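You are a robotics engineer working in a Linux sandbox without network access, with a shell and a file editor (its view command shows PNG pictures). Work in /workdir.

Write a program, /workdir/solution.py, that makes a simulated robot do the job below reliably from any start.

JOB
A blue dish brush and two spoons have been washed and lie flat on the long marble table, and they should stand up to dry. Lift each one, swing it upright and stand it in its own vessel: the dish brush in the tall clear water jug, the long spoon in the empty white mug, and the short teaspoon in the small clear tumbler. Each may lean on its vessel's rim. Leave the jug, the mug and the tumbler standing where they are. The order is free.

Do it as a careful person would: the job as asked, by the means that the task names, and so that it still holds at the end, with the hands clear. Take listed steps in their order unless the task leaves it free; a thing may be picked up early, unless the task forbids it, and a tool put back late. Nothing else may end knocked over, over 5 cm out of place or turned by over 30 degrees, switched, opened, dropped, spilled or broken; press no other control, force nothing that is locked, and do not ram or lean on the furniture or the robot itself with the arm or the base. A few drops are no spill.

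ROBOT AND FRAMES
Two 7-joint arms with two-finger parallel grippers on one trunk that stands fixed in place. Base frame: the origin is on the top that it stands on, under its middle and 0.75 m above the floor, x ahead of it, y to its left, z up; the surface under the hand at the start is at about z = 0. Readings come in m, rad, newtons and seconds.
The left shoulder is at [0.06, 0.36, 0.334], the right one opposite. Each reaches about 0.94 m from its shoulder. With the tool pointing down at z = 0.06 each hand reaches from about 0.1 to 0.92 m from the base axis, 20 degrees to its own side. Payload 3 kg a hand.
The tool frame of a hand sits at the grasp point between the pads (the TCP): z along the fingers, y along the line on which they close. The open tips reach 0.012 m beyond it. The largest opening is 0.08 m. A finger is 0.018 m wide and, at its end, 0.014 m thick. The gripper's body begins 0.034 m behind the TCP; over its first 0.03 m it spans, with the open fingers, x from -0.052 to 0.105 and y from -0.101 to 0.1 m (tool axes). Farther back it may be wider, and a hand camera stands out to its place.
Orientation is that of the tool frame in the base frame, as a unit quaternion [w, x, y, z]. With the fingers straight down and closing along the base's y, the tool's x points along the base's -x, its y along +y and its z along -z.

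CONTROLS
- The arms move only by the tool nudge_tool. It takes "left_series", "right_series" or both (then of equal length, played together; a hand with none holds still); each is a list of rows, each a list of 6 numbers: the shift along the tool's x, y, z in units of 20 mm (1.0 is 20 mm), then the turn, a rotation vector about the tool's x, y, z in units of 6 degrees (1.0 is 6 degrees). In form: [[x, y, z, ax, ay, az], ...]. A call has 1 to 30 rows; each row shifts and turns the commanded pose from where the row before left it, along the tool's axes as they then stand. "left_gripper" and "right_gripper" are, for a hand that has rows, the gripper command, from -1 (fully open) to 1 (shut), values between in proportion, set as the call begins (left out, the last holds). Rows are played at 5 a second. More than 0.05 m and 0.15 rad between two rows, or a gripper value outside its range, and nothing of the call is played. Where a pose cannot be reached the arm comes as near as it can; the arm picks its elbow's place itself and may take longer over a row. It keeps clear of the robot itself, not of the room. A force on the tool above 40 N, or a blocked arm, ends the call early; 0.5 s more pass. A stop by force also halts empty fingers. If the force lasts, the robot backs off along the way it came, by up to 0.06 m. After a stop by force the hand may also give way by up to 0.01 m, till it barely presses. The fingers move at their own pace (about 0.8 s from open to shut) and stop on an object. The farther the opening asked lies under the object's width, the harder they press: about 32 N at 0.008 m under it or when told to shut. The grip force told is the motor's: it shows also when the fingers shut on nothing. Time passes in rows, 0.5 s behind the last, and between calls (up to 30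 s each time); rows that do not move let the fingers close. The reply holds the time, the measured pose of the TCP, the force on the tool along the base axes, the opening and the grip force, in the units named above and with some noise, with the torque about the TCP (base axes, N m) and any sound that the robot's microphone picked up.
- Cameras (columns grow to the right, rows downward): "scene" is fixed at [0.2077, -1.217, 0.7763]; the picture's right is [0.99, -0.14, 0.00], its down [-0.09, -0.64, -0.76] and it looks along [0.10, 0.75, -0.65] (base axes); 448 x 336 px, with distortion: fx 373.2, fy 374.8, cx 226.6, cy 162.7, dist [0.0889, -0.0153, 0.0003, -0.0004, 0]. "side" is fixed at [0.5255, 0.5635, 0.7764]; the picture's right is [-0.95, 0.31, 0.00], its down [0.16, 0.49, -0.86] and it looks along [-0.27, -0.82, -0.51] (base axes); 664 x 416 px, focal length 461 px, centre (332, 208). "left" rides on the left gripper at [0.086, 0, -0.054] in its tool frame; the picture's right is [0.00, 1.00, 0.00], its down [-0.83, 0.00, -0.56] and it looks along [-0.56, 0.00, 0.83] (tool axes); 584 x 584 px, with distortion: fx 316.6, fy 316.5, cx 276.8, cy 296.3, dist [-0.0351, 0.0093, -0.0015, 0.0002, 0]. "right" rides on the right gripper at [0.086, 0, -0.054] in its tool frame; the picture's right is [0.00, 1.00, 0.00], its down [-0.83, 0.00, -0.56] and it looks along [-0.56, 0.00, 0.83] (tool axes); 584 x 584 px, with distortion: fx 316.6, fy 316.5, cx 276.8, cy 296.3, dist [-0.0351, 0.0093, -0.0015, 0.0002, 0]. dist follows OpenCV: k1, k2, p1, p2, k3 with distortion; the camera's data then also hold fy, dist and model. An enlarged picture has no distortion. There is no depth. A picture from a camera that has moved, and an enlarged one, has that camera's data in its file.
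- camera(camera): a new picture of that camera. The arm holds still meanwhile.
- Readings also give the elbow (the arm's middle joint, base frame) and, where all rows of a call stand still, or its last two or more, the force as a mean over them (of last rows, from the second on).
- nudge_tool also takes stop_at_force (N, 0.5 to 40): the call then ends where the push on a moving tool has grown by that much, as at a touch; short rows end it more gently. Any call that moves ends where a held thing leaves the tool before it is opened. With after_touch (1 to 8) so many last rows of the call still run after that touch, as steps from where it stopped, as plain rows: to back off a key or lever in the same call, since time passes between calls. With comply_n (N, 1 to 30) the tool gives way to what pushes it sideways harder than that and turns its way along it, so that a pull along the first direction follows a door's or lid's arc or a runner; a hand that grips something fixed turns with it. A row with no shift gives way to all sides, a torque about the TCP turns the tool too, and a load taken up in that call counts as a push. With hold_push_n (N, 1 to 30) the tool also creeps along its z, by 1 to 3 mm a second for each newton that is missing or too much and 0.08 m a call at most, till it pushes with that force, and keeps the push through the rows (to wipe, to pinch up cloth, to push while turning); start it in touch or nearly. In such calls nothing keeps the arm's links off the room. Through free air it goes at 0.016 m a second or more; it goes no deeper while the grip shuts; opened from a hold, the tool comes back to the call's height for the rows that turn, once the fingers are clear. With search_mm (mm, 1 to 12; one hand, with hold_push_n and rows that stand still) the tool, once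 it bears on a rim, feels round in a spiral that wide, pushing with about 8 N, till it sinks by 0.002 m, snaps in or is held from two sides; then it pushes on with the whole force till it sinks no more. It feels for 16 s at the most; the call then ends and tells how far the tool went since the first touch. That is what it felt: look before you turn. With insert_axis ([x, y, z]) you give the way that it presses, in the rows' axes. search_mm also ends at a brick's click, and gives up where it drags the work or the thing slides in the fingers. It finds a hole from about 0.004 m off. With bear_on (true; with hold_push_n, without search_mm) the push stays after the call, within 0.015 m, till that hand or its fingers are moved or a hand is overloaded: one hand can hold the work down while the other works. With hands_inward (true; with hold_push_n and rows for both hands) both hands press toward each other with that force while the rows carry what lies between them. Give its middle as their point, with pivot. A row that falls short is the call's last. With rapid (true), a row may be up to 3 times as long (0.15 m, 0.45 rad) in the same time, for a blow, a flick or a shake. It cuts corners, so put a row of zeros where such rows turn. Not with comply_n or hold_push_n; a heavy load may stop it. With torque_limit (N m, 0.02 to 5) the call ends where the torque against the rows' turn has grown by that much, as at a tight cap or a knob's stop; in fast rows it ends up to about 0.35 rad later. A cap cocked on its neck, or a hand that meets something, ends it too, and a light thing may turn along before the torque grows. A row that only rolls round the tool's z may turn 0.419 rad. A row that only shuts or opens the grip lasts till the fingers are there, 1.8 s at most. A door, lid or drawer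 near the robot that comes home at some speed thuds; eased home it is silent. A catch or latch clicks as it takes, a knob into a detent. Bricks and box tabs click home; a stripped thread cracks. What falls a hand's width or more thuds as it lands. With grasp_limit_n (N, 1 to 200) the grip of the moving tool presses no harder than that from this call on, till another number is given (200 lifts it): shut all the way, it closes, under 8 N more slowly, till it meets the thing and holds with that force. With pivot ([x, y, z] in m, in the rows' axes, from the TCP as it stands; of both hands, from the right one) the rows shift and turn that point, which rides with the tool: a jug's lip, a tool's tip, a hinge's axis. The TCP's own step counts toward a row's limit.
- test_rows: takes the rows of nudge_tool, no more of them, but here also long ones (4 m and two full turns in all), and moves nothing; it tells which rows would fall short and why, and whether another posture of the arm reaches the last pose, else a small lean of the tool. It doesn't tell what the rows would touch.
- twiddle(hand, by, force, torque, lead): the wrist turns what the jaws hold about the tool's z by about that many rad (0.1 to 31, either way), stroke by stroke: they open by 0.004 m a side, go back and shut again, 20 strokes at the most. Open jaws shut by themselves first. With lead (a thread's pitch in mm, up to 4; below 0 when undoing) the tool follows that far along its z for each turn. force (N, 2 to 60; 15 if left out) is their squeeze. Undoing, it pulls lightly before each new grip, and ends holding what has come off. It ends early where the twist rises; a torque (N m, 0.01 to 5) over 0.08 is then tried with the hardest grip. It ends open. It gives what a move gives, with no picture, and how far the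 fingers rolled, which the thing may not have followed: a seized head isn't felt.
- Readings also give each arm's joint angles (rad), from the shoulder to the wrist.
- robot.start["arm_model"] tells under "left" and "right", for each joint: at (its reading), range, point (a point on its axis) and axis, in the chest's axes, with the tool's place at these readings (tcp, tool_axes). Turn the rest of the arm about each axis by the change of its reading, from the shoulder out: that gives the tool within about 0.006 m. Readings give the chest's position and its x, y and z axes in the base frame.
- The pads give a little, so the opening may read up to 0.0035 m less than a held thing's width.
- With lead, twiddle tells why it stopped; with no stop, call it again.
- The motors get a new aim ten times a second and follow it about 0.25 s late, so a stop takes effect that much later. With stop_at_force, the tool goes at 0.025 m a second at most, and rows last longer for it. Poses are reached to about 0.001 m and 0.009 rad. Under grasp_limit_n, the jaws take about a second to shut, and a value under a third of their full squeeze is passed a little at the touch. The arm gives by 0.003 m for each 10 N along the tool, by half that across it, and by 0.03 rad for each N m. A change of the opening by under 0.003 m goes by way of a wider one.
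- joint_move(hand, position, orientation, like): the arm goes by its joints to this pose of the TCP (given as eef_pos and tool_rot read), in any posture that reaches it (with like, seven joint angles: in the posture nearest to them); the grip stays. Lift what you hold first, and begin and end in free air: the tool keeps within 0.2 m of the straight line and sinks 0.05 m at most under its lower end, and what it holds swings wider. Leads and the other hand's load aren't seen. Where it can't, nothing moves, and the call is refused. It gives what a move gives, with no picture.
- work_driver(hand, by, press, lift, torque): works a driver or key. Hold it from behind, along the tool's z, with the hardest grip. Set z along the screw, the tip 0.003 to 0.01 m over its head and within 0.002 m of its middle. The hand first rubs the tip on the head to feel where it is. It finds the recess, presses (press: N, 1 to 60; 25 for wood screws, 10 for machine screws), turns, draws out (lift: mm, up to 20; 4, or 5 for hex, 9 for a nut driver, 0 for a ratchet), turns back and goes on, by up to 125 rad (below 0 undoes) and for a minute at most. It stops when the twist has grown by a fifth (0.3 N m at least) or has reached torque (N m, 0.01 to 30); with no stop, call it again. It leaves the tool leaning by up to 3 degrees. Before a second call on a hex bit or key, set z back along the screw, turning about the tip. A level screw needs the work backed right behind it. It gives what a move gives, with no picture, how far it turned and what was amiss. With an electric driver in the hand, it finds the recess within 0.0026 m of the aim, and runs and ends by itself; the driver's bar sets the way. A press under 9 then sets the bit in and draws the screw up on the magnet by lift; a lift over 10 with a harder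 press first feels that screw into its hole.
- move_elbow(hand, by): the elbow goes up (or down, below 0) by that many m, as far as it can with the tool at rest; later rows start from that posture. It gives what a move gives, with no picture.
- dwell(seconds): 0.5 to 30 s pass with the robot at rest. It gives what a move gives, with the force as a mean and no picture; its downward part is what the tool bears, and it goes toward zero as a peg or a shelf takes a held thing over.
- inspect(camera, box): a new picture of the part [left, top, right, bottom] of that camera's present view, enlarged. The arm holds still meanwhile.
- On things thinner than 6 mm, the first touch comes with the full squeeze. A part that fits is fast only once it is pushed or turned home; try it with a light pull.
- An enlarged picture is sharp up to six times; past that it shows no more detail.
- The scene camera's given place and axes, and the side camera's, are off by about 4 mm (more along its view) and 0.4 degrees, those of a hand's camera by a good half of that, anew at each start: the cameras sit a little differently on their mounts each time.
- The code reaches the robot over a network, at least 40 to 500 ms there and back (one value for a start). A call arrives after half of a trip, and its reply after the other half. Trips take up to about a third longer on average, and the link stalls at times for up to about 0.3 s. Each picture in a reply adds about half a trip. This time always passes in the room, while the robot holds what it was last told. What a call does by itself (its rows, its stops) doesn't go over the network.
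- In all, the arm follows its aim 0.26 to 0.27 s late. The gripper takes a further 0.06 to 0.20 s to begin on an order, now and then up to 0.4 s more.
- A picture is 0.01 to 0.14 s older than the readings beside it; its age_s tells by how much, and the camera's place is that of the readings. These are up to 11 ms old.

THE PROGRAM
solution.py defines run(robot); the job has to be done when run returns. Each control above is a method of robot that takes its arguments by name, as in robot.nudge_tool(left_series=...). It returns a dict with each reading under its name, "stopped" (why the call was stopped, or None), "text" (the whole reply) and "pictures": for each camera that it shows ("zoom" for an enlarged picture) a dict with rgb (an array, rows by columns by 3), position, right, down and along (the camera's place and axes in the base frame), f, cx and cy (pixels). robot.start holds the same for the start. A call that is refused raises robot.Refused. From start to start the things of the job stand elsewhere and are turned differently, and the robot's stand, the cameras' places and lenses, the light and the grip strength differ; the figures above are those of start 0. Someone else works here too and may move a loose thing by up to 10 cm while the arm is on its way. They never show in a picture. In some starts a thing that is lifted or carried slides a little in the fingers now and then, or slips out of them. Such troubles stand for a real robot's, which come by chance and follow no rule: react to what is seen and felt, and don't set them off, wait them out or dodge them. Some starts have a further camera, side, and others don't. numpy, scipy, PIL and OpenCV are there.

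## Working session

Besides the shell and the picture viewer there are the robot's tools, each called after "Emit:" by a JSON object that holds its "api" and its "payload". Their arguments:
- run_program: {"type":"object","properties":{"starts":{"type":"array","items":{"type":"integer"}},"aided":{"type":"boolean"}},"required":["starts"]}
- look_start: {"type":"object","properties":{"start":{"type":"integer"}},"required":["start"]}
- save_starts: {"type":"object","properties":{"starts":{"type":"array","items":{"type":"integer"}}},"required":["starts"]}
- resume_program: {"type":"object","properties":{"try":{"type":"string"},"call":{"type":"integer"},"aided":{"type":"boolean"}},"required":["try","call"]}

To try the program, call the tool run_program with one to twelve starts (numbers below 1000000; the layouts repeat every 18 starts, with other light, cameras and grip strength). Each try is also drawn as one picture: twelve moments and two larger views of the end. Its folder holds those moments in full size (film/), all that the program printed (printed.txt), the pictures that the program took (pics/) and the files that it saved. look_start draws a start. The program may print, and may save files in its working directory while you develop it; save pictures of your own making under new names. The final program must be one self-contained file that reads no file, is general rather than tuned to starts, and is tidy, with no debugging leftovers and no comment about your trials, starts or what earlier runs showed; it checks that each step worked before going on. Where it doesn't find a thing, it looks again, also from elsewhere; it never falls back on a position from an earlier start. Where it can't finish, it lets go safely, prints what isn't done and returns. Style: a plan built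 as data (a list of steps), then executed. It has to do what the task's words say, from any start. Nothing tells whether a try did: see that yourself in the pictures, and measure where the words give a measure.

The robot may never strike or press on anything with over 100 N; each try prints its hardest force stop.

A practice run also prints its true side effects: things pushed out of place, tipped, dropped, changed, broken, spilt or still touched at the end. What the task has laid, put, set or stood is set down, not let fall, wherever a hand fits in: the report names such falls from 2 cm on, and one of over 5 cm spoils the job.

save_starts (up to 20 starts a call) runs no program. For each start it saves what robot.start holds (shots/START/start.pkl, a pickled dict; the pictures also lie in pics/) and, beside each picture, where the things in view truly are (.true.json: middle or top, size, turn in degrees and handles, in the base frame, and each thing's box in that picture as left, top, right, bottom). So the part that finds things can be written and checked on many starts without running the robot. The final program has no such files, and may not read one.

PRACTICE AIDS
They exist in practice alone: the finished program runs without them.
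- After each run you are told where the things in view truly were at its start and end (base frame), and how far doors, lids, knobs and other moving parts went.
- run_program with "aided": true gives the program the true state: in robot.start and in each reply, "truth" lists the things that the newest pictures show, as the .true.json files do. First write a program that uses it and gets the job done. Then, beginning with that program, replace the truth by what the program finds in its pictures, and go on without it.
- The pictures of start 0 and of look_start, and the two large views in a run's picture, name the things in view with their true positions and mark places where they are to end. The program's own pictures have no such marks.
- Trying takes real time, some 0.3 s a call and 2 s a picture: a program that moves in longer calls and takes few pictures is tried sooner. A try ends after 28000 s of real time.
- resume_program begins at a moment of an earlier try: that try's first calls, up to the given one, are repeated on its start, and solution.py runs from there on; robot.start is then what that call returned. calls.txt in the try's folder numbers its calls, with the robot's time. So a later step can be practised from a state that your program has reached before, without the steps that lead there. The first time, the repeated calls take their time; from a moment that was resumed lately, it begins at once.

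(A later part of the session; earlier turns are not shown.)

```bash
cd /workdir && cat src/sight.py src/eyes.py
```

```text
# ---------------------------------------------------------------- pictures of the table
def pedestal(y):
    """Clouds of points whose outlines cover an arm's fixed foot."""
    plate = np.array([(x, side * half, z) for x, half in ((-0.154, 0.06), (-0.09, 0.095), (0.045, 0.095), (0.072, 0.05))
                      for side in (-1, 1) for z in (0, 0.02)])
    hump = np.array([(-0.15, side * 0.05, z) for side in (-1, 1) for z in (0.0, 0.07)])
    column = ring(0.062, 12)
    return [cloud + [0.06, y, 0] for cloud in (plate, np.vstack([hump, column, column + 0.14 * UP]), np.vstack([column, column + 0.26 * UP]))]


FIXTURES = pedestal(-0.36) + pedestal(0.36) + [np.vstack([ring(0.046, 14), ring(0.046, 14) + 0.04 * UP]),
                                               np.vstack([ring(0.022, 8), ring(0.022, 8) + 0.09 * UP]),
                                               np.array([(x, y, z) for x in (-0.128, 0.08) for y in (-0.034, 0.034) for z in (0.07, 0.105)])]
BASES = np.array([(x, y, z, r) for y in (-0.36, 0.36) for x, z, r in ((0.06, 0.05, 0.07), (0.06, 0.14, 0.062), (-0.02, 0.05, 0.07))]
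                 + [(*p, r) for a, b, r in MAST for p in np.linspace(a, b, int(np.linalg.norm(np.subtract(a, b)) / r / 1.2) + 1)])


def edge_layers(colours, blur):
    """Lightness, blueness, and the way that sharp edges run (as cosine and sine of twice their normal's angle, fading where they are faint)."""
    x, y = (cv2.Sobel(colours, -1, k, 1 - k, scale=1 / 8) for k in (1, 0))
    cos, sin, strength = (cv2.GaussianBlur(part.mean(-1), (0, 0), blur) for part in (x * x - y * y, 2 * x * y, x * x + y * y))
    soft = cv2.GaussianBlur(colours, (0, 0), 0.85 * blur - 0.5)
    return np.dstack([soft.mean(-1), soft[..., 2] - soft[..., 0], cos / (strength + 0.02 ** 2), sin / (strength + 0.02 ** 2)])


def lookup(layer, pixels):
    """The values of a picture's layer at these places; zero outside."""
    flat = np.pad(pixels.reshape(-1, 2).astype(np.float32), ((0, -(pixels.size // 2) % 1024), (0, 0))).reshape(-1, 1024, 2)
    values = cv2.remap(layer, flat, None, cv2.INTER_LINEAR)
    return values.reshape(-1, *layer.shape[2:])[:pixels.size // 2].reshape(pixels.shape[:-1] + layer.shape[2:])


class Sight(View):
    """A picture, in shades that do not depend on the light, with the parts that the robot hides."""

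    def __init__(self, picture, camera, state):
        super().__init__(picture)
        self.hand = compose((self.axes, self.eye), inverse((CAMERA_AXES, CAMERA_PLACE)))
        self.frame = np.zeros(self.rgb.shape[:2], np.uint8)
        self.frame[4:int(len(self.rgb) * (0.905 if camera in OTHER else 0.99)), 4:-4] = 1
        self.shown, self.layers = self.frame * (1 - self.robot_outline(camera, state)), {}

    def colours(self, blur=0.0):
        return np.log(cv2.GaussianBlur(self.rgb.astype(np.float32), (0, 0), np.hypot(blur, 0.7)) + 6)

    def tint(self):
        """Red against green and green against blue, nought on the marble."""
        colours = self.colours(1.0)
        light, tint = colours.mean(-1), colours[..., :2] - colours[..., 1:]
        usable = tint[(light > np.median(light)) & (self.rgb.max(-1) < 250)]
        return tint - np.median(usable[usable.sum(1) < np.percentile(usable.sum(1), 45)], 0)

    def robot_outline(self, camera, state):
        mask = np.zeros(self.rgb.shape[:2], np.uint8)
        clouds = list(FIXTURES)
        balls = [np.c_[np.linspace(*MAST[0][:2], 60), np.full(60, 0.021)]]
        for arm in OTHER:
            q, width = state[arm + '_joint angles'], state[arm + '_grip_width']
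            parts = BALLS[BALLS[:, 0] < 6] if arm == camera else np.vstack([BALLS, finger_balls(width)])
            balls.append(np.c_[ball_places(arm, q, parts)[0], parts[:, 4] + 0.006])
            if arm == camera:
                rot, pos = self.hand
                for levels in (((0.013, 0, 0.016), (-0.013, 0, 0.018)), ((-0.012, 0.006, 0.018), (-0.036, 0.012, 0.032))):
                    clouds += [pos + np.array([(x, side * (width / 2 + y), z) for z, *ys in levels for y in ys for x in (-0.011, 0.011)]) @ rot.T
                               for side in (-1, 1)]
        balls, (rows, columns) = np.vstack(balls), mask.shape
        rays = unit(self.rays(grid_of((1.5, 1.5), (columns, rows), 4)[..., :2]))
        far = np.linalg.norm(balls[:, :3] - self.eye, axis=1)
        off = np.arccos(np.clip(rays @ unit(balls[:, :3] - self.eye).T, -1, 1)) - np.arcsin(np.minimum(balls[:, 3] / far, 1))
        mask[cv2.resize(off.min(1).reshape(len(range(2, rows + 1, 4)), -1), (columns, rows)) < 0] = 1
        for cloud in clouds:
            ahead = cloud[(cloud - self.eye) @ self.axes[:, 2] > 0.01]
            if len(ahead) > 2:
                cv2.fillConvexPoly(mask, cv2.convexHull(self.project(ahead).round().astype(np.int32)), 1)
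        return mask

    def hide(self, outline):
        corners = [self.project(outline).round().astype(np.int32)]
        cv2.polylines(cv2.fillPoly(self.shown, corners, 0), corners, True, 0, 12)

    def sample(self, layer, points):
        return lookup(layer, self.project(points))

    def across(self, starts, ends):
        """Where pieces of edge appear, and their normals: outward, if the inside is on their left."""
        first, second = self.project(starts), self.project(ends)
        return (first + second) / 2, unit(second - first)[..., ::-1] * [-1, 1]

    def cues(self, starts, ends):
        """For pieces of edge: where they appear, and how the picture there agrees with each cue. From close by, sharpness tells more than shade."""
        middle, normal = self.across(starts, ends)
        blur = 3 - np.digitize(np.median(np.linalg.norm(starts[::8] - self.eye, axis=-1)), [0.125, 0.2])
        if blur not in self.layers:
            self.layers[blur] = (4096 * edge_layers(self.colours(), blur)).astype(np.int16)
        inner, on, outer = (lookup(self.layers[blur], middle + side * 2 * blur * normal) / 4096 for side in (-1, 0, 1))
        aligned = on[..., 2] * (2 * normal[..., 0] ** 2 - 1) + on[..., 3] * 2 * normal.prod(-1)
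        step, line = outer[..., 0] - inner[..., 0], np.minimum(inner[..., 0], outer[..., 0]) - on[..., 0]
        faint, dark, line, blue = np.tanh([step / 0.1, step / 0.4, line / 0.15, (inner[..., 1] - outer[..., 1]) / 0.25])
        return middle, np.stack([aligned, faint, dark + 0.35 * (blur - 1) * (aligned - dark), line, blue], -1)

    def nearest_edges(self, middle, normal):
        """The sharpest change of colour close to each of these places, to a fraction of a pixel."""
        steps = np.arange(-4, 4.1, 0.25)
        profiles = lookup(np.exp(self.colours()), middle[:, None] + steps[:, None] * normal[:, None])
        change = np.linalg.norm(profiles[:, 4:] - profiles[:, :-4], axis=-1) * np.exp(-(steps[2:-2] / 4) ** 2)
        peak = np.maximum(change - 0.7 * change.max(1, keepdims=True), 0) + 1e-6
        return middle + (peak @ steps[2:-2] / peak.sum(1))[:, None] * normal


def grid_of(low, high, step, height=0.0):
    x, y = np.meshgrid(np.arange(low[0], high[0], step), np.arange(low[1], high[1], step))
    return np.stack([x, y, np.full_like(x, height)], -1)


def find_table(sights):
    """Lays the table's outline where the pictures show most marble inside it and least round it."""
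    step = 0.01
    cells = grid_of((-0.9, -1.5), (0.9, 1.5), step)
    votes, weights = 0, 0.3
    for sight in sights:
        marble = np.clip((0.28 - np.linalg.norm(sight.tint(), axis=-1)) / 0.08, -1, 1)
        weight = sight.sample(sight.shown, cells) * (sight.eye[2] / np.linalg.norm(cells - sight.eye, axis=-1)) ** 2
        votes, weights = votes + weight * sight.sample(marble, cells), weights + weight
    evidence = (votes / weights).astype(np.float32)
    size = np.round(2 * Table.HALF / step).astype(int)
    inside, around = (cv2.boxFilter(evidence, -1, tuple(size + rim), normalize=False, borderType=cv2.BORDER_CONSTANT) for rim in (1, 17))
    score = 2 * inside - around
    score[(np.abs(cells[..., :2]) > Table.HALF - [0.05, 0.4]).any(-1)] = -np.inf
    return Table(cells.reshape(-1, 3)[score.argmax()])


def find_boxes(sights, table):
    """Solids for the boxes: where every picture shows the orange of their lids at a lid's height."""
    step, top = 0.005, 0.09
    cells = grid_of(table.centre[:2] - Table.HALF, table.centre[:2] + Table.HALF, step, top)
    votes, weights = 0, 0.2
    for sight in sights:
        orange = (sight.tint() > [0.12, 0.3]).all(-1).astype(np.float32)
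        weight = sight.sample(sight.shown, cells) * ((sight.eye[2] - top) / np.linalg.norm(cells - sight.eye, axis=-1)) ** 3
        votes, weights = votes + weight * sight.sample(orange, cells), weights + weight
    lids = cv2.morphologyEx((votes > 0.62 * weights).astype(np.uint8), cv2.MORPH_OPEN, np.ones((4, 4)))
    solids = []
    for outline in cv2.findContours(lids, cv2.RETR_EXTERNAL, cv2.CHAIN_APPROX_SIMPLE)[0]:
        centre, size, angle = cv2.minAreaRect(outline)
        if min(size) * step > 0.11:
            solids.append(block(cells[0, 0, :2] + step * np.array(centre), top + 0.004, 0, step * (np.array(size) + 1) / 2, np.radians(angle)))
    return solids




# ---------------------------------------------------------------- finding the things
# quality: how well the edges that are in view agree, one in a clear picture; view: how much was in view, one for a whole and near sight.
Match = namedtuple('Match', 'quality view spot')
CELL = 0.003


def flat_edges(name, sights, cells):
    """The pictures laid on one level: the way that edges run there, the way in which it gets lighter or less blue, and what is in view."""
    total, weights = np.zeros((*cells.shape[:2], 5), np.float32), np.full((*cells.shape[:2], 1), 0.02, np.float32)
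    for sight in sights:
        far = np.linalg.norm(cells - sight.eye, axis=-1)
        weight = sight.sample(sight.shown, cells) * (0.3 * (sight.eye[2] - cells[..., 2]) / np.maximum(far, 0.3) / far) ** 2
        if weight.any():
            blur = 0.35 * CELL * sight.focal[0] / np.average(far, weights=weight)
            layers = edge_layers(sight.sample(sight.colours(blur), cells), 1)
            shade = -layers[..., 1] if name == 'dish brush' else layers[..., 0]
            slope = np.dstack([cv2.Sobel(shade, -1, k, 1 - k, scale=1 / 8) for k in (1, 0)])
            slope /= np.sqrt(dot(slope, slope) + (0.1 if name in UTENSILS else 0.03) ** 2)[..., None]
            total += weight[..., None] * np.dstack([layers[..., 2:], slope, np.ones_like(shade)])
            weights += weight[..., None]
    return total / weights


def likely_spots(name, sights, low, high, free, count):
    """The spots within these bounds where the pictures, laid flat, are most like a thing's outline from above."""
    starts, ends, kinds = (part.reshape(-1, part.shape[-1]) for part in edges_of(name, 10 * UP[None]))
    reach, levels = int(np.linalg.norm(starts[:, :2], axis=1).max() / CELL) + 2, np.round(starts[:, 2] / 0.08)
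    cells = grid_of(low - reach * CELL, high + reach * CELL, CELL)
    yaws = np.radians(np.arange(0, 360, {'mug': 360, 'tumbler': 360, 'water jug': 20}.get(name, 6)))
    sums = np.zeros((len(yaws), 2, *np.subtract(cells.shape[:2], 2 * reach)), np.float32)
    for which in levels == np.unique(levels)[:, None]:
        layers = flat_edges(name, sights, cells + starts[which, 2].mean() * UP) * free(cells)[..., None]
        for k, rot in enumerate(turned(UP, yaws)):
            (x, y, _), (column, row, _) = unit((ends - starts) @ rot.T).T, np.round((starts + ends) / 2 @ rot.T / CELL + reach).astype(int).T
            mixes = np.c_[y * y - x * x, -2 * x * y, y, -x] * np.repeat(np.c_[kinds[:, 0], kinds[:, [1, 2, 4]].sum(1)], 2, 1)
            outline = np.zeros((2 * reach + 1, 2 * reach + 1, 5), np.float32)
            np.add.at(outline, (row[which], column[which]), np.c_[mixes, np.ones(len(x))][which])
            sums[k] += [cv2.matchTemplate(layers[..., part], outline[..., part], cv2.TM_CCORR) for part in (slice(4), 4)]
    scores, cells = sums[:, 0] / (sums[:, 1] + 0.2 * len(starts)), cells[reach:-reach, reach:-reach]
    best, yaws, spots = scores.max(0), yaws[scores.argmax(0)], []
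    while len(spots) < count and best.max() > 0.05:
        at = np.unravel_index(best.argmax(), best.shape)
        spots.append(Spot(cells[at], yaws[at]))
        best[(np.linalg.norm(cells - cells[at], axis=-1) < 0.02) & (np.cos(yaws - yaws[at]) > 0.9)] = 0
    return spots


def match(name, sights, spot, rng, rounds):
    """Fits a thing to each picture near this spot, as each camera is a little off, and takes the mean."""
    def rate(sight, values):
        return agreement(sight, name, *compose((turned(UP, values[:, 3]), values[:, :3]), resting(name, spot.lie)))

    def merit(values):
        score, share = rate(sight, values)
        return score - 0.25 * share - 0.004 * (((values - start) / spread) ** 2).sum(1)

    start, spread = np.r_[spot.centre, spot.yaw], np.array([0.003, 0.003, 0.0015, {'water jug': 0.15}.get(name, 0.035)])
    fits = [(0, 0.1, start)]
    for sight in sights:
        if rate(sight, start[None])[1][0] > 0.05:
            values = climb(merit, start, spread, rng, rounds, 12 + 12 * rounds)[0]
            near = 0.35 / max(np.linalg.norm(sight.eye - spot.centre), 0.25)
            fits.append((*(near * part[0] for part in rate(sight, values[None])), values))
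    scores, views, values = zip(*fits)
    x, y, _, yaw = np.average(values, 0, np.maximum(scores, 1e-3) ** 2)
    return Match(sum(scores) / sum(views) / CLEAR[name], sum(views), Spot(np.array([x, y, 0]), yaw, spot.lie))


def same_spot(name, first, second, tolerance):
    return np.linalg.norm(first.centre - second.centre) < tolerance and (name in VESSELS or np.cos(first.yaw - second.yaw) > 0.985)


def find(name, sights, low, high, free, rng, last=None):
    """The best match of a thing within these bounds, on the part of the table that is free for it; in doubt, where it last was."""
    def promise(found):
        stays = last is not None and same_spot(name, found.spot, last, 0.008) and found.spot.lie == last.lie
        return (found.quality - 0.55 - 0.08 * bool(found.spot.lie) + 0.18 * stays) * found.view

    spots = likely_spots(name, sights, low, high, free, 20 if (high - low).max() > 0.15 else 5)
    spots = [spot for spot in spots if free(points_of(name, spot)).mean() > 0.7]
    rough = [found.spot for found in sorted((match(name, sights, spot, rng, 1) for spot in spots), key=promise)[-4:]]
    fine = [match(name, sights, spot, rng, 5) for spot in rough + [last] * bool(last)]
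    if fine and name in UTENSILS:
        spot = max(fine, key=promise).spot
        fine += [match(name, sights, spot._replace(lie=lie), rng, 5) for lie in UTENSILS[name].lies]
    return max(fine, key=promise, default=Match(0, 0, last))


def standing(name, sights, centre, rng):
    """How well the least of these pictures agrees with one utensil that stands in its vessel at this place, leaning any way."""
    vessel, head = VESSELS[HOMES[name]], section(name, length_of(name))[0]

    def rate(values, sight):
        foot, rim = (np.c_[part, np.full(len(values), z)] for part, z in ((values[:, :2], vessel.floor), (values[:, 2:4], vessel.top)))
        swing = np.cross(UP, unit(rim - foot))
        rot = turned(unit(swing), np.arcsin(np.linalg.norm(swing, axis=1))) @ turned(UP, values[:, 4]) @ turned([0, 1, 0], np.pi / 2)
        score, share = agreement(sight, name, rot, centre + foot - rot @ head, above=0.8 * vessel.top)
        return score / (share + 0.1) / CLEAR[name]

    def merit(values):
        astray = np.linalg.norm(values[:, :4].reshape(-1, 2, 2), axis=-1) - [0.03, vessel.inner + 0.008]
        return sum(rate(values, sight) for sight in sights) - 100 * np.maximum(astray, 0).sum(1)

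    toward, spread = heading(rng.uniform(0, 2 * np.pi, 6000))[:, :2], np.array([0.004, 0.004, 0.003, 0.003, 0.4])
    cloud = np.c_[rng.normal(0, 0.012, (6000, 2)), toward * rng.uniform(0.5, 1.15, (6000, 1)) * vessel.inner, rng.uniform(0, 2 * np.pi, 6000)]
    best = max((climb(merit, start, spread, rng, 10, 120) for start in cloud[np.argsort(-merit(cloud))[:12]]), key=lambda fit: fit[1])[0]
    return min(climb(partial(rate, sight=sight), best, 0.15 * spread, rng, 3, 30)[1] for sight in sights)


def seat_seen(name, sights, width, old, rng):
    """How a utensil sits in the hand that took these pictures, with this opening, and how well they agree with that."""
    def seat_at(values):
        back, pitch, roll, skew, x, y = values.T
        return Seat(back, pitch, roll, skew, old.pivot + np.stack([x * np.cos(pitch), y, -x * np.sin(pitch)], -1))

    def poses_at(values, sight):
        rot, pos = seated(name, seat_at(values))
        return sight.hand[0] @ rot, sight.hand[1] + pos @ sight.hand[0].T

    def rate(values):
        return np.mean([agreement(sight, name, *poses_at(values, sight), sight.frame) for sight in sights], 0)

    def merit(values):
        score, share = rate(values)
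        return score - 0.45 * CLEAR[name] * share - 0.004 * (((values - start) / spread) ** 2).sum(1) - (np.abs(values[:, 1] - old.pitch) > 1.4)

    def outline(values, sight):
        return sight.across(*(part[0] for part in edges_at(sight, name, *poses_at(values[None], sight))[:2]))

    def misses(values):
        middle, normal = outline(values, sights[0])
        return np.r_[np.ravel(dot(middle - edges, normal) * lookup(sights[0].frame, edges)), (values - start) / spread]

    spread, fits = np.array([0.006, 0.4, 0.04 if name == 'dish brush' else 0.2, 0.025, 0.002, 0.002]), []
    points, wide, thick = section(name, old.back + np.array([-0.008, 0.008]))
    for turn in range(4):
        roll = (round(old.roll / (np.pi / 2)) + turn) % 4 * np.pi / 2
        start = np.array([old.back, old.pitch - 0.1, roll, np.sin(roll) * np.diff(points[:, 2])[0] / 0.016, 0, 0])
        misfit = abs(np.log(2 * np.hypot(wide * np.cos(roll), thick * np.sin(roll)).mean() / (width + 0.001)))
        if misfit < 0.6:
            values, best = climb(merit, start, spread, rng, 12, 480)
            fits.append((best - 0.1 * misfit - 0.02 * bool(turn), values, start))
    if not fits:
        return old, 0
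    _, values, start = max(fits, key=lambda fit: fit[0])
    for _ in range(3):
        edges = np.array([sight.nearest_edges(*outline(values, sight)) for sight in sights])
        values = least_squares(misses, values, x_scale=spread, loss='soft_l1', f_scale=0.7).x
    score, share = rate(values[None])
    return seat_at(values * [1, 1, 1, 1, 0, 0]), score[0] / (share[0] + 0.05) / CLEAR[name]
```

```bash
cd /workdir && cat src/plan.py src/rig.py
```

```text
# ---------------------------------------------------------------- grasps and placings
# A pose is a rotation matrix and a position; a hold is the tool's pose in a utensil's frame.
# back: from the handle's end; tilt: of the fingers toward the bowl; side: 1 with the camera toward the bowl;
# skew: the turn that the closing fingers take out.
Grasp = namedtuple('Grasp', 'cost back tilt side skew')
# How a utensil sits between the pads: the pivot, in the tool's frame, lies this far back from the handle's end;
# pitch is its angle to the fingers, roll its turn about itself, skew its angle to the pads.
Seat = namedtuple('Seat', 'back pitch roll skew pivot')
Way = namedtuple('Way', 'cost first last poses index')
HOVER, OVER_RIM, SKIM = 0.05, 0.03, 0.005
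WIDE_OPEN = 0.08


def compose(first, second):
    return first[0] @ second[0], first[1] + first[0] @ second[1]


def inverse(pose):
    return pose[0].T, -pose[0].T @ pose[1]


def shifted(pose, by):
    return pose[0], pose[1] + by


def apart(first, second):
    return np.linalg.norm(first[1] - second[1]) + 0.04 * np.linalg.norm(first[0] - second[0])


def lying(spot):
    return turned(UP, spot.yaw), spot.centre


def grasp_hold(name, grasp):
    """The pads well down round the handle, as far as the table lets them."""
    sin, cos = np.sin(grasp.tilt), np.cos(grasp.tilt)
    rot = np.array([[grasp.side * cos, 0, sin], [0, -grasp.side, 0], [grasp.side * sin, 0, -cos]])
    point = section(name, grasp.back)[0]
    above = max(0.0006 + 0.012 * cos + 0.009 * abs(sin) - point[2], -0.006)
    return compose((turned(UP, grasp.skew), point), (rot, above * UP))


def settled(grasp):
    return grasp._replace(skew=0.0)


def seat_of(name, grasp):
    rot, pos = inverse(grasp_hold(name, settled(grasp)))
    return Seat(grasp.back, grasp.side * (np.pi / 2 - grasp.tilt), np.pi * (grasp.side < 0), 0.0, pos + rot @ section(name, grasp.back)[0])


def seated(name, seat):
    """A utensil's pose in the tool's frame."""
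    rot = turned([0, 1, 0], seat.pitch) @ [[0, 0, 1], [0, -1, 0], [1, 0, 0]] @ turned(UP, seat.skew) @ turned([1, 0, 0], seat.roll)
    return rot, seat.pivot - dot(rot, section(name, seat.back)[0][..., None, :])


def seat_hold(name, seat):
    return inverse(seated(name, seat))


def balanced(name, back):
    return 0.35 < back / length_of(name) < 0.65


def load_of(name, seat):
    """Balls in the tool's frame that fill a held utensil, also if it should sag."""
    points, wide, thick = sections(name, 10)
    holds = [seat_hold(name, seat._replace(pitch=share * seat.pitch)) for share in ([1] if balanced(name, seat.back) else [1, 0.5, 0])]
    return np.vstack([np.c_[(points - pos) @ rot, np.max([wide, thick], 0, initial=0.008)] for rot, pos in holds])


def lift_height(name):
    return 0.7 * length_of(name) + 0.02


def lifting_grasps(name):
    """Slanting fingers near the handle's end, which leave the hand outside the vessel; square to it, so as not to roll it."""
    return sorted(Grasp(0.6 * rank + abs(45 - tilt) / 6, back, np.radians(tilt), 1, 0.0)
                  for rank, back in enumerate(UTENSILS[name].grips) for tilt in (45, 50, 39))


def over_utensil(name, grasp):
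    """Whether the gripper's body stays clear of the utensil that it grips."""
    (rot, pos), body, (points, wide, thick) = grasp_hold(name, grasp), BALLS[BALLS[:, 0] == 7], sections(name, 16)
    return (cross_distance(body[:, 1:4] @ rot.T + pos, points) - body[:, 4:] - np.maximum(wide, thick)).min() > 0.005


@cache
def shifting_grasps(name):
    """Grasps anywhere on a utensil's handle, the plain ones cheapest."""
    grasps = [Grasp(abs(tilt) / 40 + abs(skew) / 12 + 4 * abs(share - 0.43), share * length_of(name), side * np.radians(tilt), side, np.radians(skew))
              for share, tilt, side, skew in product((0.06, 0.13, 0.2, 0.3, 0.4, 0.48, 0.56), (0, 10, 20, 33, 45, 50, -10, -20), (1, -1), (0, -12, 12, -24, 24))]
    return [grasp for grasp in grasps if over_utensil(name, grasp)]


def pressings(space, name, spot, rng):
    """Tool poses that set one tip of the open fingers on a lying utensil, with room round the hand."""
    rot = Rotation.random(150000, rng).as_matrix()
    rot = rot[rot[:, 2, 2] < -0.45]
    corners = np.array([(x, side * y, 0.012) for x in (-0.009, 0.009) for side in (-1, 1) for y in (0.04, 0.054)]) @ np.swapaxes(rot, 1, 2)
    lowest = corners[np.arange(len(rot)), corners[..., 2].argmin(1)]
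    points, wide, thick = section(name, rng.choice([0.06, 0.1, 0.16, 0.25, 0.78, 0.84], len(rot)) * length_of(name))
    hollow = (wide > 2 * thick) & (points[:, 0] > 0)
    pos = spot.centre + (points + np.outer(thick * ~hollow, UP)) @ lying(spot)[0].T - lowest
    gap = np.minimum(space.hand_gap(rot, pos, CLOSE), 0.015)
    best = np.argsort(-gap + rng.uniform(0, 0.002, len(gap)))[:100]
    return [(rot[i], pos[i]) for i in best if gap[i] > 0.003]


def drag_path(pose, move):
    """In from above the far end, down on the utensil, along the table and up again."""
    return [shifted(pose, by) for by in (move + HOVER * UP, 0.3 * move + 0.02 * UP, 0.006 * UP, 0, move / 2, move, move + HOVER * UP)]


def rake_path(hold, spot, move, turn, slope, roll):
    """Lowers the head of the held brush behind the middle of a utensil that lies at this spot, and draws it along."""
    rot = turned(UP, np.arctan2(-move[1], -move[0]) + turn) @ turned([0, 1, 0], slope) @ turned([1, 0, 0], roll)
    head, wide, thick = section(RAKE, 0.9 * length_of(RAKE))
    place = spot.centre + 0.005 * heading(spot.yaw) - 0.042 * unit(move) + (wide * np.linalg.norm(rot[2, :2]) + thick * abs(rot[2, 2])) * UP
    pose, far = compose((rot, place - rot @ head), hold), move + 0.02 * unit(move)
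    return [shifted(pose, by) for by in (far / 2 + HOVER * UP, HOVER * UP, 0, far / 2, far, 0.9 * far + HOVER * UP)]


def stack(paths):
    return (np.array([[pose[k] for pose in path] for path in paths]) for k in (0, 1))


def room_along(space, paths, margin):
    """For each path of tool poses, the least gap round the hand."""
    rot, pos = stack(paths)
    return space.hand_gap(rot.reshape(-1, 3, 3), pos.reshape(-1, 3), margin).reshape(len(paths), -1).min(1)


def clear_ways(space, options, margin, start=None, most=20):
    """The cheapest ways for the arm to take the tool along one of these paths, each given with its cost; best first."""
    if not options:
        return []
    paths, costs = [option[0] for option in options], np.array([option[1] for option in options])
    (rot, pos), room = stack(paths), room_along(space, paths, margin)
    costs = costs + 100 * np.maximum(0.012 - room, 0)
    index = np.array([i for i in np.argsort(costs) if room[i] > 0][:300], int)
    if start is None:
        track, index = postures(space.arm, rot[index, 0], pos[index, 0], ROLLS).reshape(-1, 1, 7), np.repeat(index, 4 * len(ROLLS))
    else:
        track = np.tile(start, (len(index), 1, 1))
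    for k in range(1, pos.shape[1] + 1):
        keep = slack(track[:, -1]) > (0.16 if k == 1 and start is None else 0.1)
        track, index = track[keep], index[keep]
        if k < pos.shape[1]:
            track = np.concatenate([track, follow(space.arm, track[:, -1], rot[index, k], pos[index, k])[:, None]], 1)
    strides = np.linalg.norm(np.diff(pos, axis=1), axis=-1) + 0.1 * np.linalg.norm(np.diff(rot, axis=1), axis=(-1, -2)) + 0.01
    strain = (np.abs(np.diff(track, axis=1)).max(-1) / strides[index]).max(1, initial=0)
    cost = costs[index] + 0.15 * strain + 3 * np.maximum(0.45 - slack(track).min(1), 0)
    cost += 0.4 * np.linalg.norm(track[:, 0] - (space.q if start is None else start), axis=1)
    for q in space.shunned:
        cost += 3 * np.exp(-np.linalg.norm(track[:, 0] - q, axis=1) / 0.25) + 2 * np.exp(-np.linalg.norm(track[:, 0] - q, axis=1) / 1.5)
    order, ways = np.array([i for i in np.argsort(cost) if strain[i] < 14], int), {}
    for _ in range(40):
        part, order = order[:80], order[80:]
        gap = np.full(len(part), np.inf)
        for k in range(pos.shape[1])[::-1]:
            gap[gap > 0] = np.minimum(gap[gap > 0], space.gap(track[part[gap > 0], k], margin))
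        cost[part] += 50 * np.maximum(np.minimum(room[index[part]], 0.02) - gap, 0)
        for i in sorted(part[gap > 0], key=lambda i: cost[i]):
            ways.setdefault(index[i], Way(cost[i], track[i, 0], track[i, -1], paths[index[i]], index[i]))
        order = order[~np.isin(index[order], list(ways))]
        if len(ways) >= most or not len(order):
            break
    return sorted(ways.values(), key=lambda way: way.cost)


def descents(space, name, spot, grasps, height):
    """Paths from this height to the grasps for which the hand has room, straight down if they can be, each with its cost and grasp."""
    poses = [compose(lying(spot), grasp_hold(name, grasp)) for grasp in grasps]
    roomy = sorted(np.flatnonzero(room_along(space, [[pose] for pose in poses], CLOSE) > 0), key=lambda i: grasps[i].cost)
    found = []
    for i in roomy[:200]:
        point, _, thick = section(name, grasps[i].back)
        drop, facing = (max(point[2] + thick, 0.018) + 0.002) * UP, np.arctan2(poses[i][0][1, 1], poses[i][0][0, 1])
        hovers = [HOVER * (UP + slant) for slant in (0 * UP, *heading(facing + np.arange(8) * np.pi / 4))]
        paths = [[shifted(poses[i], by) for by in (hover + (height - HOVER) * UP, hover + (height - HOVER) / 2 * UP, hover,
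                                                   (hover + drop) / 2, drop, 0)] for hover in hovers]
        room = np.minimum(room_along(space, paths, CLOSE), 0.012)
        best = np.argmax(room + 0.002 * (np.arange(len(room)) == 0) * (room > 0))
        found.append((paths[best], grasps[i].cost + 0.5 * (best > 0), grasps[i]))
    return found


def plumb_path(name, grasp, spot, height):
    """Straight down from this height to a grasp on a utensil that lies at this spot."""
    pose = compose(lying(spot), grasp_hold(name, settled(grasp)))
    return [shifted(pose, share * height * UP) for share in (1, 0.6, 0.3, 0)]


def skim_path(start, hold, spot):
    """From a grasp, low over the table to where the utensil lies at this spot, and up from there."""
    end = compose(lying(spot), hold)
    line = [shifted(compose(pose, hold), SKIM * UP) for pose in blend(compose(start, inverse(hold)), lying(spot), 8)]
    return [start, *line, end, shifted(end, 0.6 * HOVER * UP), shifted(end, 1.2 * HOVER * UP)]


def leanings(name, vessel, toward):
    """A utensil's poses on the middle of the vessel's floor, from upright to leaning that way close to the rim."""
    skin, rot, tip = skin_of(name), turned([0, 1, 0], np.pi / 2), vessel.floor * UP
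    poses = [(rot, tip - rot @ (skin.max(0) * [1, 0, 0.5]))]
    for angle in np.radians(np.arange(1, 22)):
        swing = turned(heading(toward + np.pi / 2), angle)
        pose = compose((swing, tip - swing @ tip), poses[0])
        places = skin @ pose[0].T + pose[1]
        if np.linalg.norm(places[places[:, 2] < vessel.top, :2], axis=1).max() > vessel.inner - 0.006:
            break
        poses.append(pose)
    return poses


def stances(name, vessel, centre, bounds):
    """Ways of standing a utensil so that its handle keeps off the walls: its poses going in and when left, with their costs."""
    for toward, cost in ((0, 0), (180, 0), (60, 1), (-60, 1), (120, 1), (-120, 1)):
        poses = leanings(name, vessel, np.radians(toward))
        for yaw in np.radians(np.arange(0, 360, 12)):
            upright, slanting, leaning = (compose((turned(UP, yaw), 0 * UP), poses[k]) for k in (0, len(poses) // 2, -1))
            end = centre + leaning[1] + leaning[0] @ section(name, 0)[0]
            if np.minimum(end - bounds[0], bounds[1] - end)[:2].min() > 0.05:
                yield from (((upright, leaning), cost), ((upright, slanting), cost + 0.7), ((slanting, slanting), cost + 1.4))


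def placing_path(hold, vessel, stance, centre):
    """From where the camera sees the rim to over it, down to the floor, over to the rim, and back off the handle."""
    going, leaning = (shifted(compose(pose, hold), centre) for pose in stance)
    rise, back = (vessel.top - vessel.floor + OVER_RIM) * UP, 0.06 * -leaning[0][:, 2] + 0.02 * UP
    nod = max(np.arctan2(-going[0][2, 0], -going[0][2, 2]) - np.radians(12), 0)
    peek = going[0] @ turned([0, 1, 0], nod), going[1] + rise
    return [peek, *(shifted(going, share * rise) for share in (1, 0.4, 0)), *(shifted(leaning, share * back) for share in (0, 0.5, 1))]




# ---------------------------------------------------------------- driving the arms
CAMERA_PLACE = np.array([0.086, 0, -0.054])
CAMERA_AXES = np.array([[0, 1, 0], [-0.8275, 0, -0.5613], [-0.5613, 0, 0.8275]]).T
ROLLS = np.linspace(LOW[6] + 0.12, HIGH[6] - 0.12, 32)
TRAVEL, CLOSE = 0.03, 0.006
UP = np.array([0., 0, 1])


class Setback(Exception):
    """A step did not work as planned; it may be tried anew."""


class NoRoom(Setback):
    """A step has to wait till other things are out of the way."""


def heading(yaw):
    return np.stack([np.cos(yaw), np.sin(yaw), np.zeros_like(yaw)], -1)


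def ring(radius, count):
    return radius * heading(np.arange(count) * 2 * np.pi / count)


def turned(axis, angle):
    return Rotation.from_rotvec(np.asarray(axis) * np.asarray(angle)[..., None]).as_matrix()


def camera_pose(eye, target, down):
    """The tool pose that puts the hand camera at eye, looking at target, with the picture's down toward down."""
    along = unit(np.subtract(target, eye))
    down = unit(down - dot(down, along)[..., None] * along)
    rot = np.stack([np.cross(down, along), down, along], -1) @ CAMERA_AXES.T
    return rot, eye - rot @ CAMERA_PLACE


def blend(first, second, count):
    """So many poses on the straight way from the first pose to the second, which is the last of them."""
    share = np.arange(1, count + 1)[:, None] / count
    swing = Rotation.from_matrix(first[0].T @ second[0]).as_rotvec()
    return list(zip(first[0] @ Rotation.from_rotvec(share * swing).as_matrix(), first[1] + share * (second[1] - first[1])))


def slack(q):
    return np.minimum(q - LOW, HIGH - q).min(-1)


class Rig:
    """The robot with its latest readings."""

    def __init__(self, robot):
        self.robot, self.start, self.state = robot, robot.start, robot.start
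        self.aim = {arm: self.pose(arm) for arm in OTHER}
        self.rng = np.random.default_rng(0)

    def q(self, arm):
        return np.array(self.state[arm + '_joint angles'])

    def pose(self, arm):
        rot = Rotation.from_quat(np.roll(self.state[arm + '_tool_rot'], -1)).as_matrix()
        return rot, np.array(self.state[arm + '_eef_pos'])

    def width(self, arm):
        return self.state[arm + '_grip_width']

    def picture(self, camera):
        return self.robot.camera(camera=camera)['pictures'][camera]

    def rows(self, arm, poses):
        rows, (rot, pos) = [], self.aim[arm]
        for next_rot, next_pos in poses:
            swing = Rotation.from_matrix(rot.T @ next_rot).as_rotvec()
            rows.append(np.r_[rot.T @ (next_pos - pos) / 0.02, swing / np.radians(6)].tolist())
            rot, pos = next_rot, next_pos
        return rows

    def steps(self, arm, corners, step):
        poses, last = [], self.aim[arm]
        for corner in corners:
            swing = Rotation.from_matrix(last[0].T @ corner[0]).magnitude()
            poses += blend(last, corner, int(max(np.linalg.norm(corner[1] - last[1]) / step, swing / 0.08)) + 1)
            last = corner
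        return poses

    def reaches(self, arm, corners):
        """Whether the tool can go through these poses and back again."""
        poses = self.steps(arm, [*corners, *corners[-2::-1], self.aim[arm]], 0.04)
        reply = self.robot.test_rows(**{arm + '_series': self.rows(arm, poses[:30])})
        return 'fall short' not in reply['text']

    def slide(self, arm, corners, step=0.02, **options):
        """Moves the tool in straight lines through these poses; tells why it stopped early, if it did."""
        poses = self.steps(arm, corners, step)
        for first in range(0, len(poses), 30):
            part = poses[first:first + 30]
            self.state = self.robot.nudge_tool(**{arm + '_series': self.rows(arm, part)}, **options)
            self.aim[arm] = self.pose(arm) if self.state['stopped'] else part[-1]
            if self.state['stopped'] or np.linalg.norm(self.pose(arm)[1] - part[-1][1]) > 0.01:
                return self.state['stopped'] or 'it fell short'
        return None

    def grip(self, arm, width, squeeze=200):
        orders = {arm + '_series': [[0] * 6] * 3, arm + '_gripper': float(np.clip(1 - width / 0.04, -1, 1))}
        self.state = self.robot.nudge_tool(**orders, grasp_limit_n=squeeze)
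        if self.state['stopped']:
            self.aim[arm] = self.pose(arm)

    def hop(self, arm, q):
        """Moves the arm by its joints; tells why it stopped early, if it did."""
        rot, pos = tool_pose(arm, q)
        orientation = np.roll(Rotation.from_matrix(rot).as_quat(), 1)
        try:
            self.state = self.robot.joint_move(hand=arm, position=pos.tolist(), orientation=orientation.tolist(), like=q.tolist())
        except self.robot.Refused:
            return self.slide(arm, [(rot, pos)], 0.03) if self.reaches(arm, [(rot, pos)]) else 'it found no way'
        self.aim[arm] = self.pose(arm) if self.state['stopped'] else (rot, pos)
        return self.state['stopped']

    def travel(self, space, goal, check):
        """Takes the arm to these joint angles in short hops, with a check after each, planning anew where it strays."""
        arm = space.arm
        for _ in range(6):
            paths = (space.route(self.q(arm), goal, *demand, self.rng) for demand in ((TRAVEL, 0), (TRAVEL, 0.06), (TRAVEL / 2, 0.15)))
            path = next(filter(None, paths), None)
            if path is None:
                raise Setback(f'there is no clear way for the {arm} arm')
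            hops = [q for a, b in zip(path, path[1:]) for q in np.linspace(a, b, int(np.abs(a - b).max() / 0.45) + 2)[1:]]
            for q in hops:
                check(self.hop(arm, q))
                if np.abs(np.subtract(*ball_places(arm, [q, self.q(arm)], BALLS[BALLS[:, 0] >= 2]))).max() > 0.03:
                    break
            if q is hops[-1] and space.gap(self.q(arm)[None], 0)[0] > min(space.gap(goal[None], 0)[0] - 0.005, 0):
                return
        raise Setback(f'the {arm} arm does not keep to its way')
```

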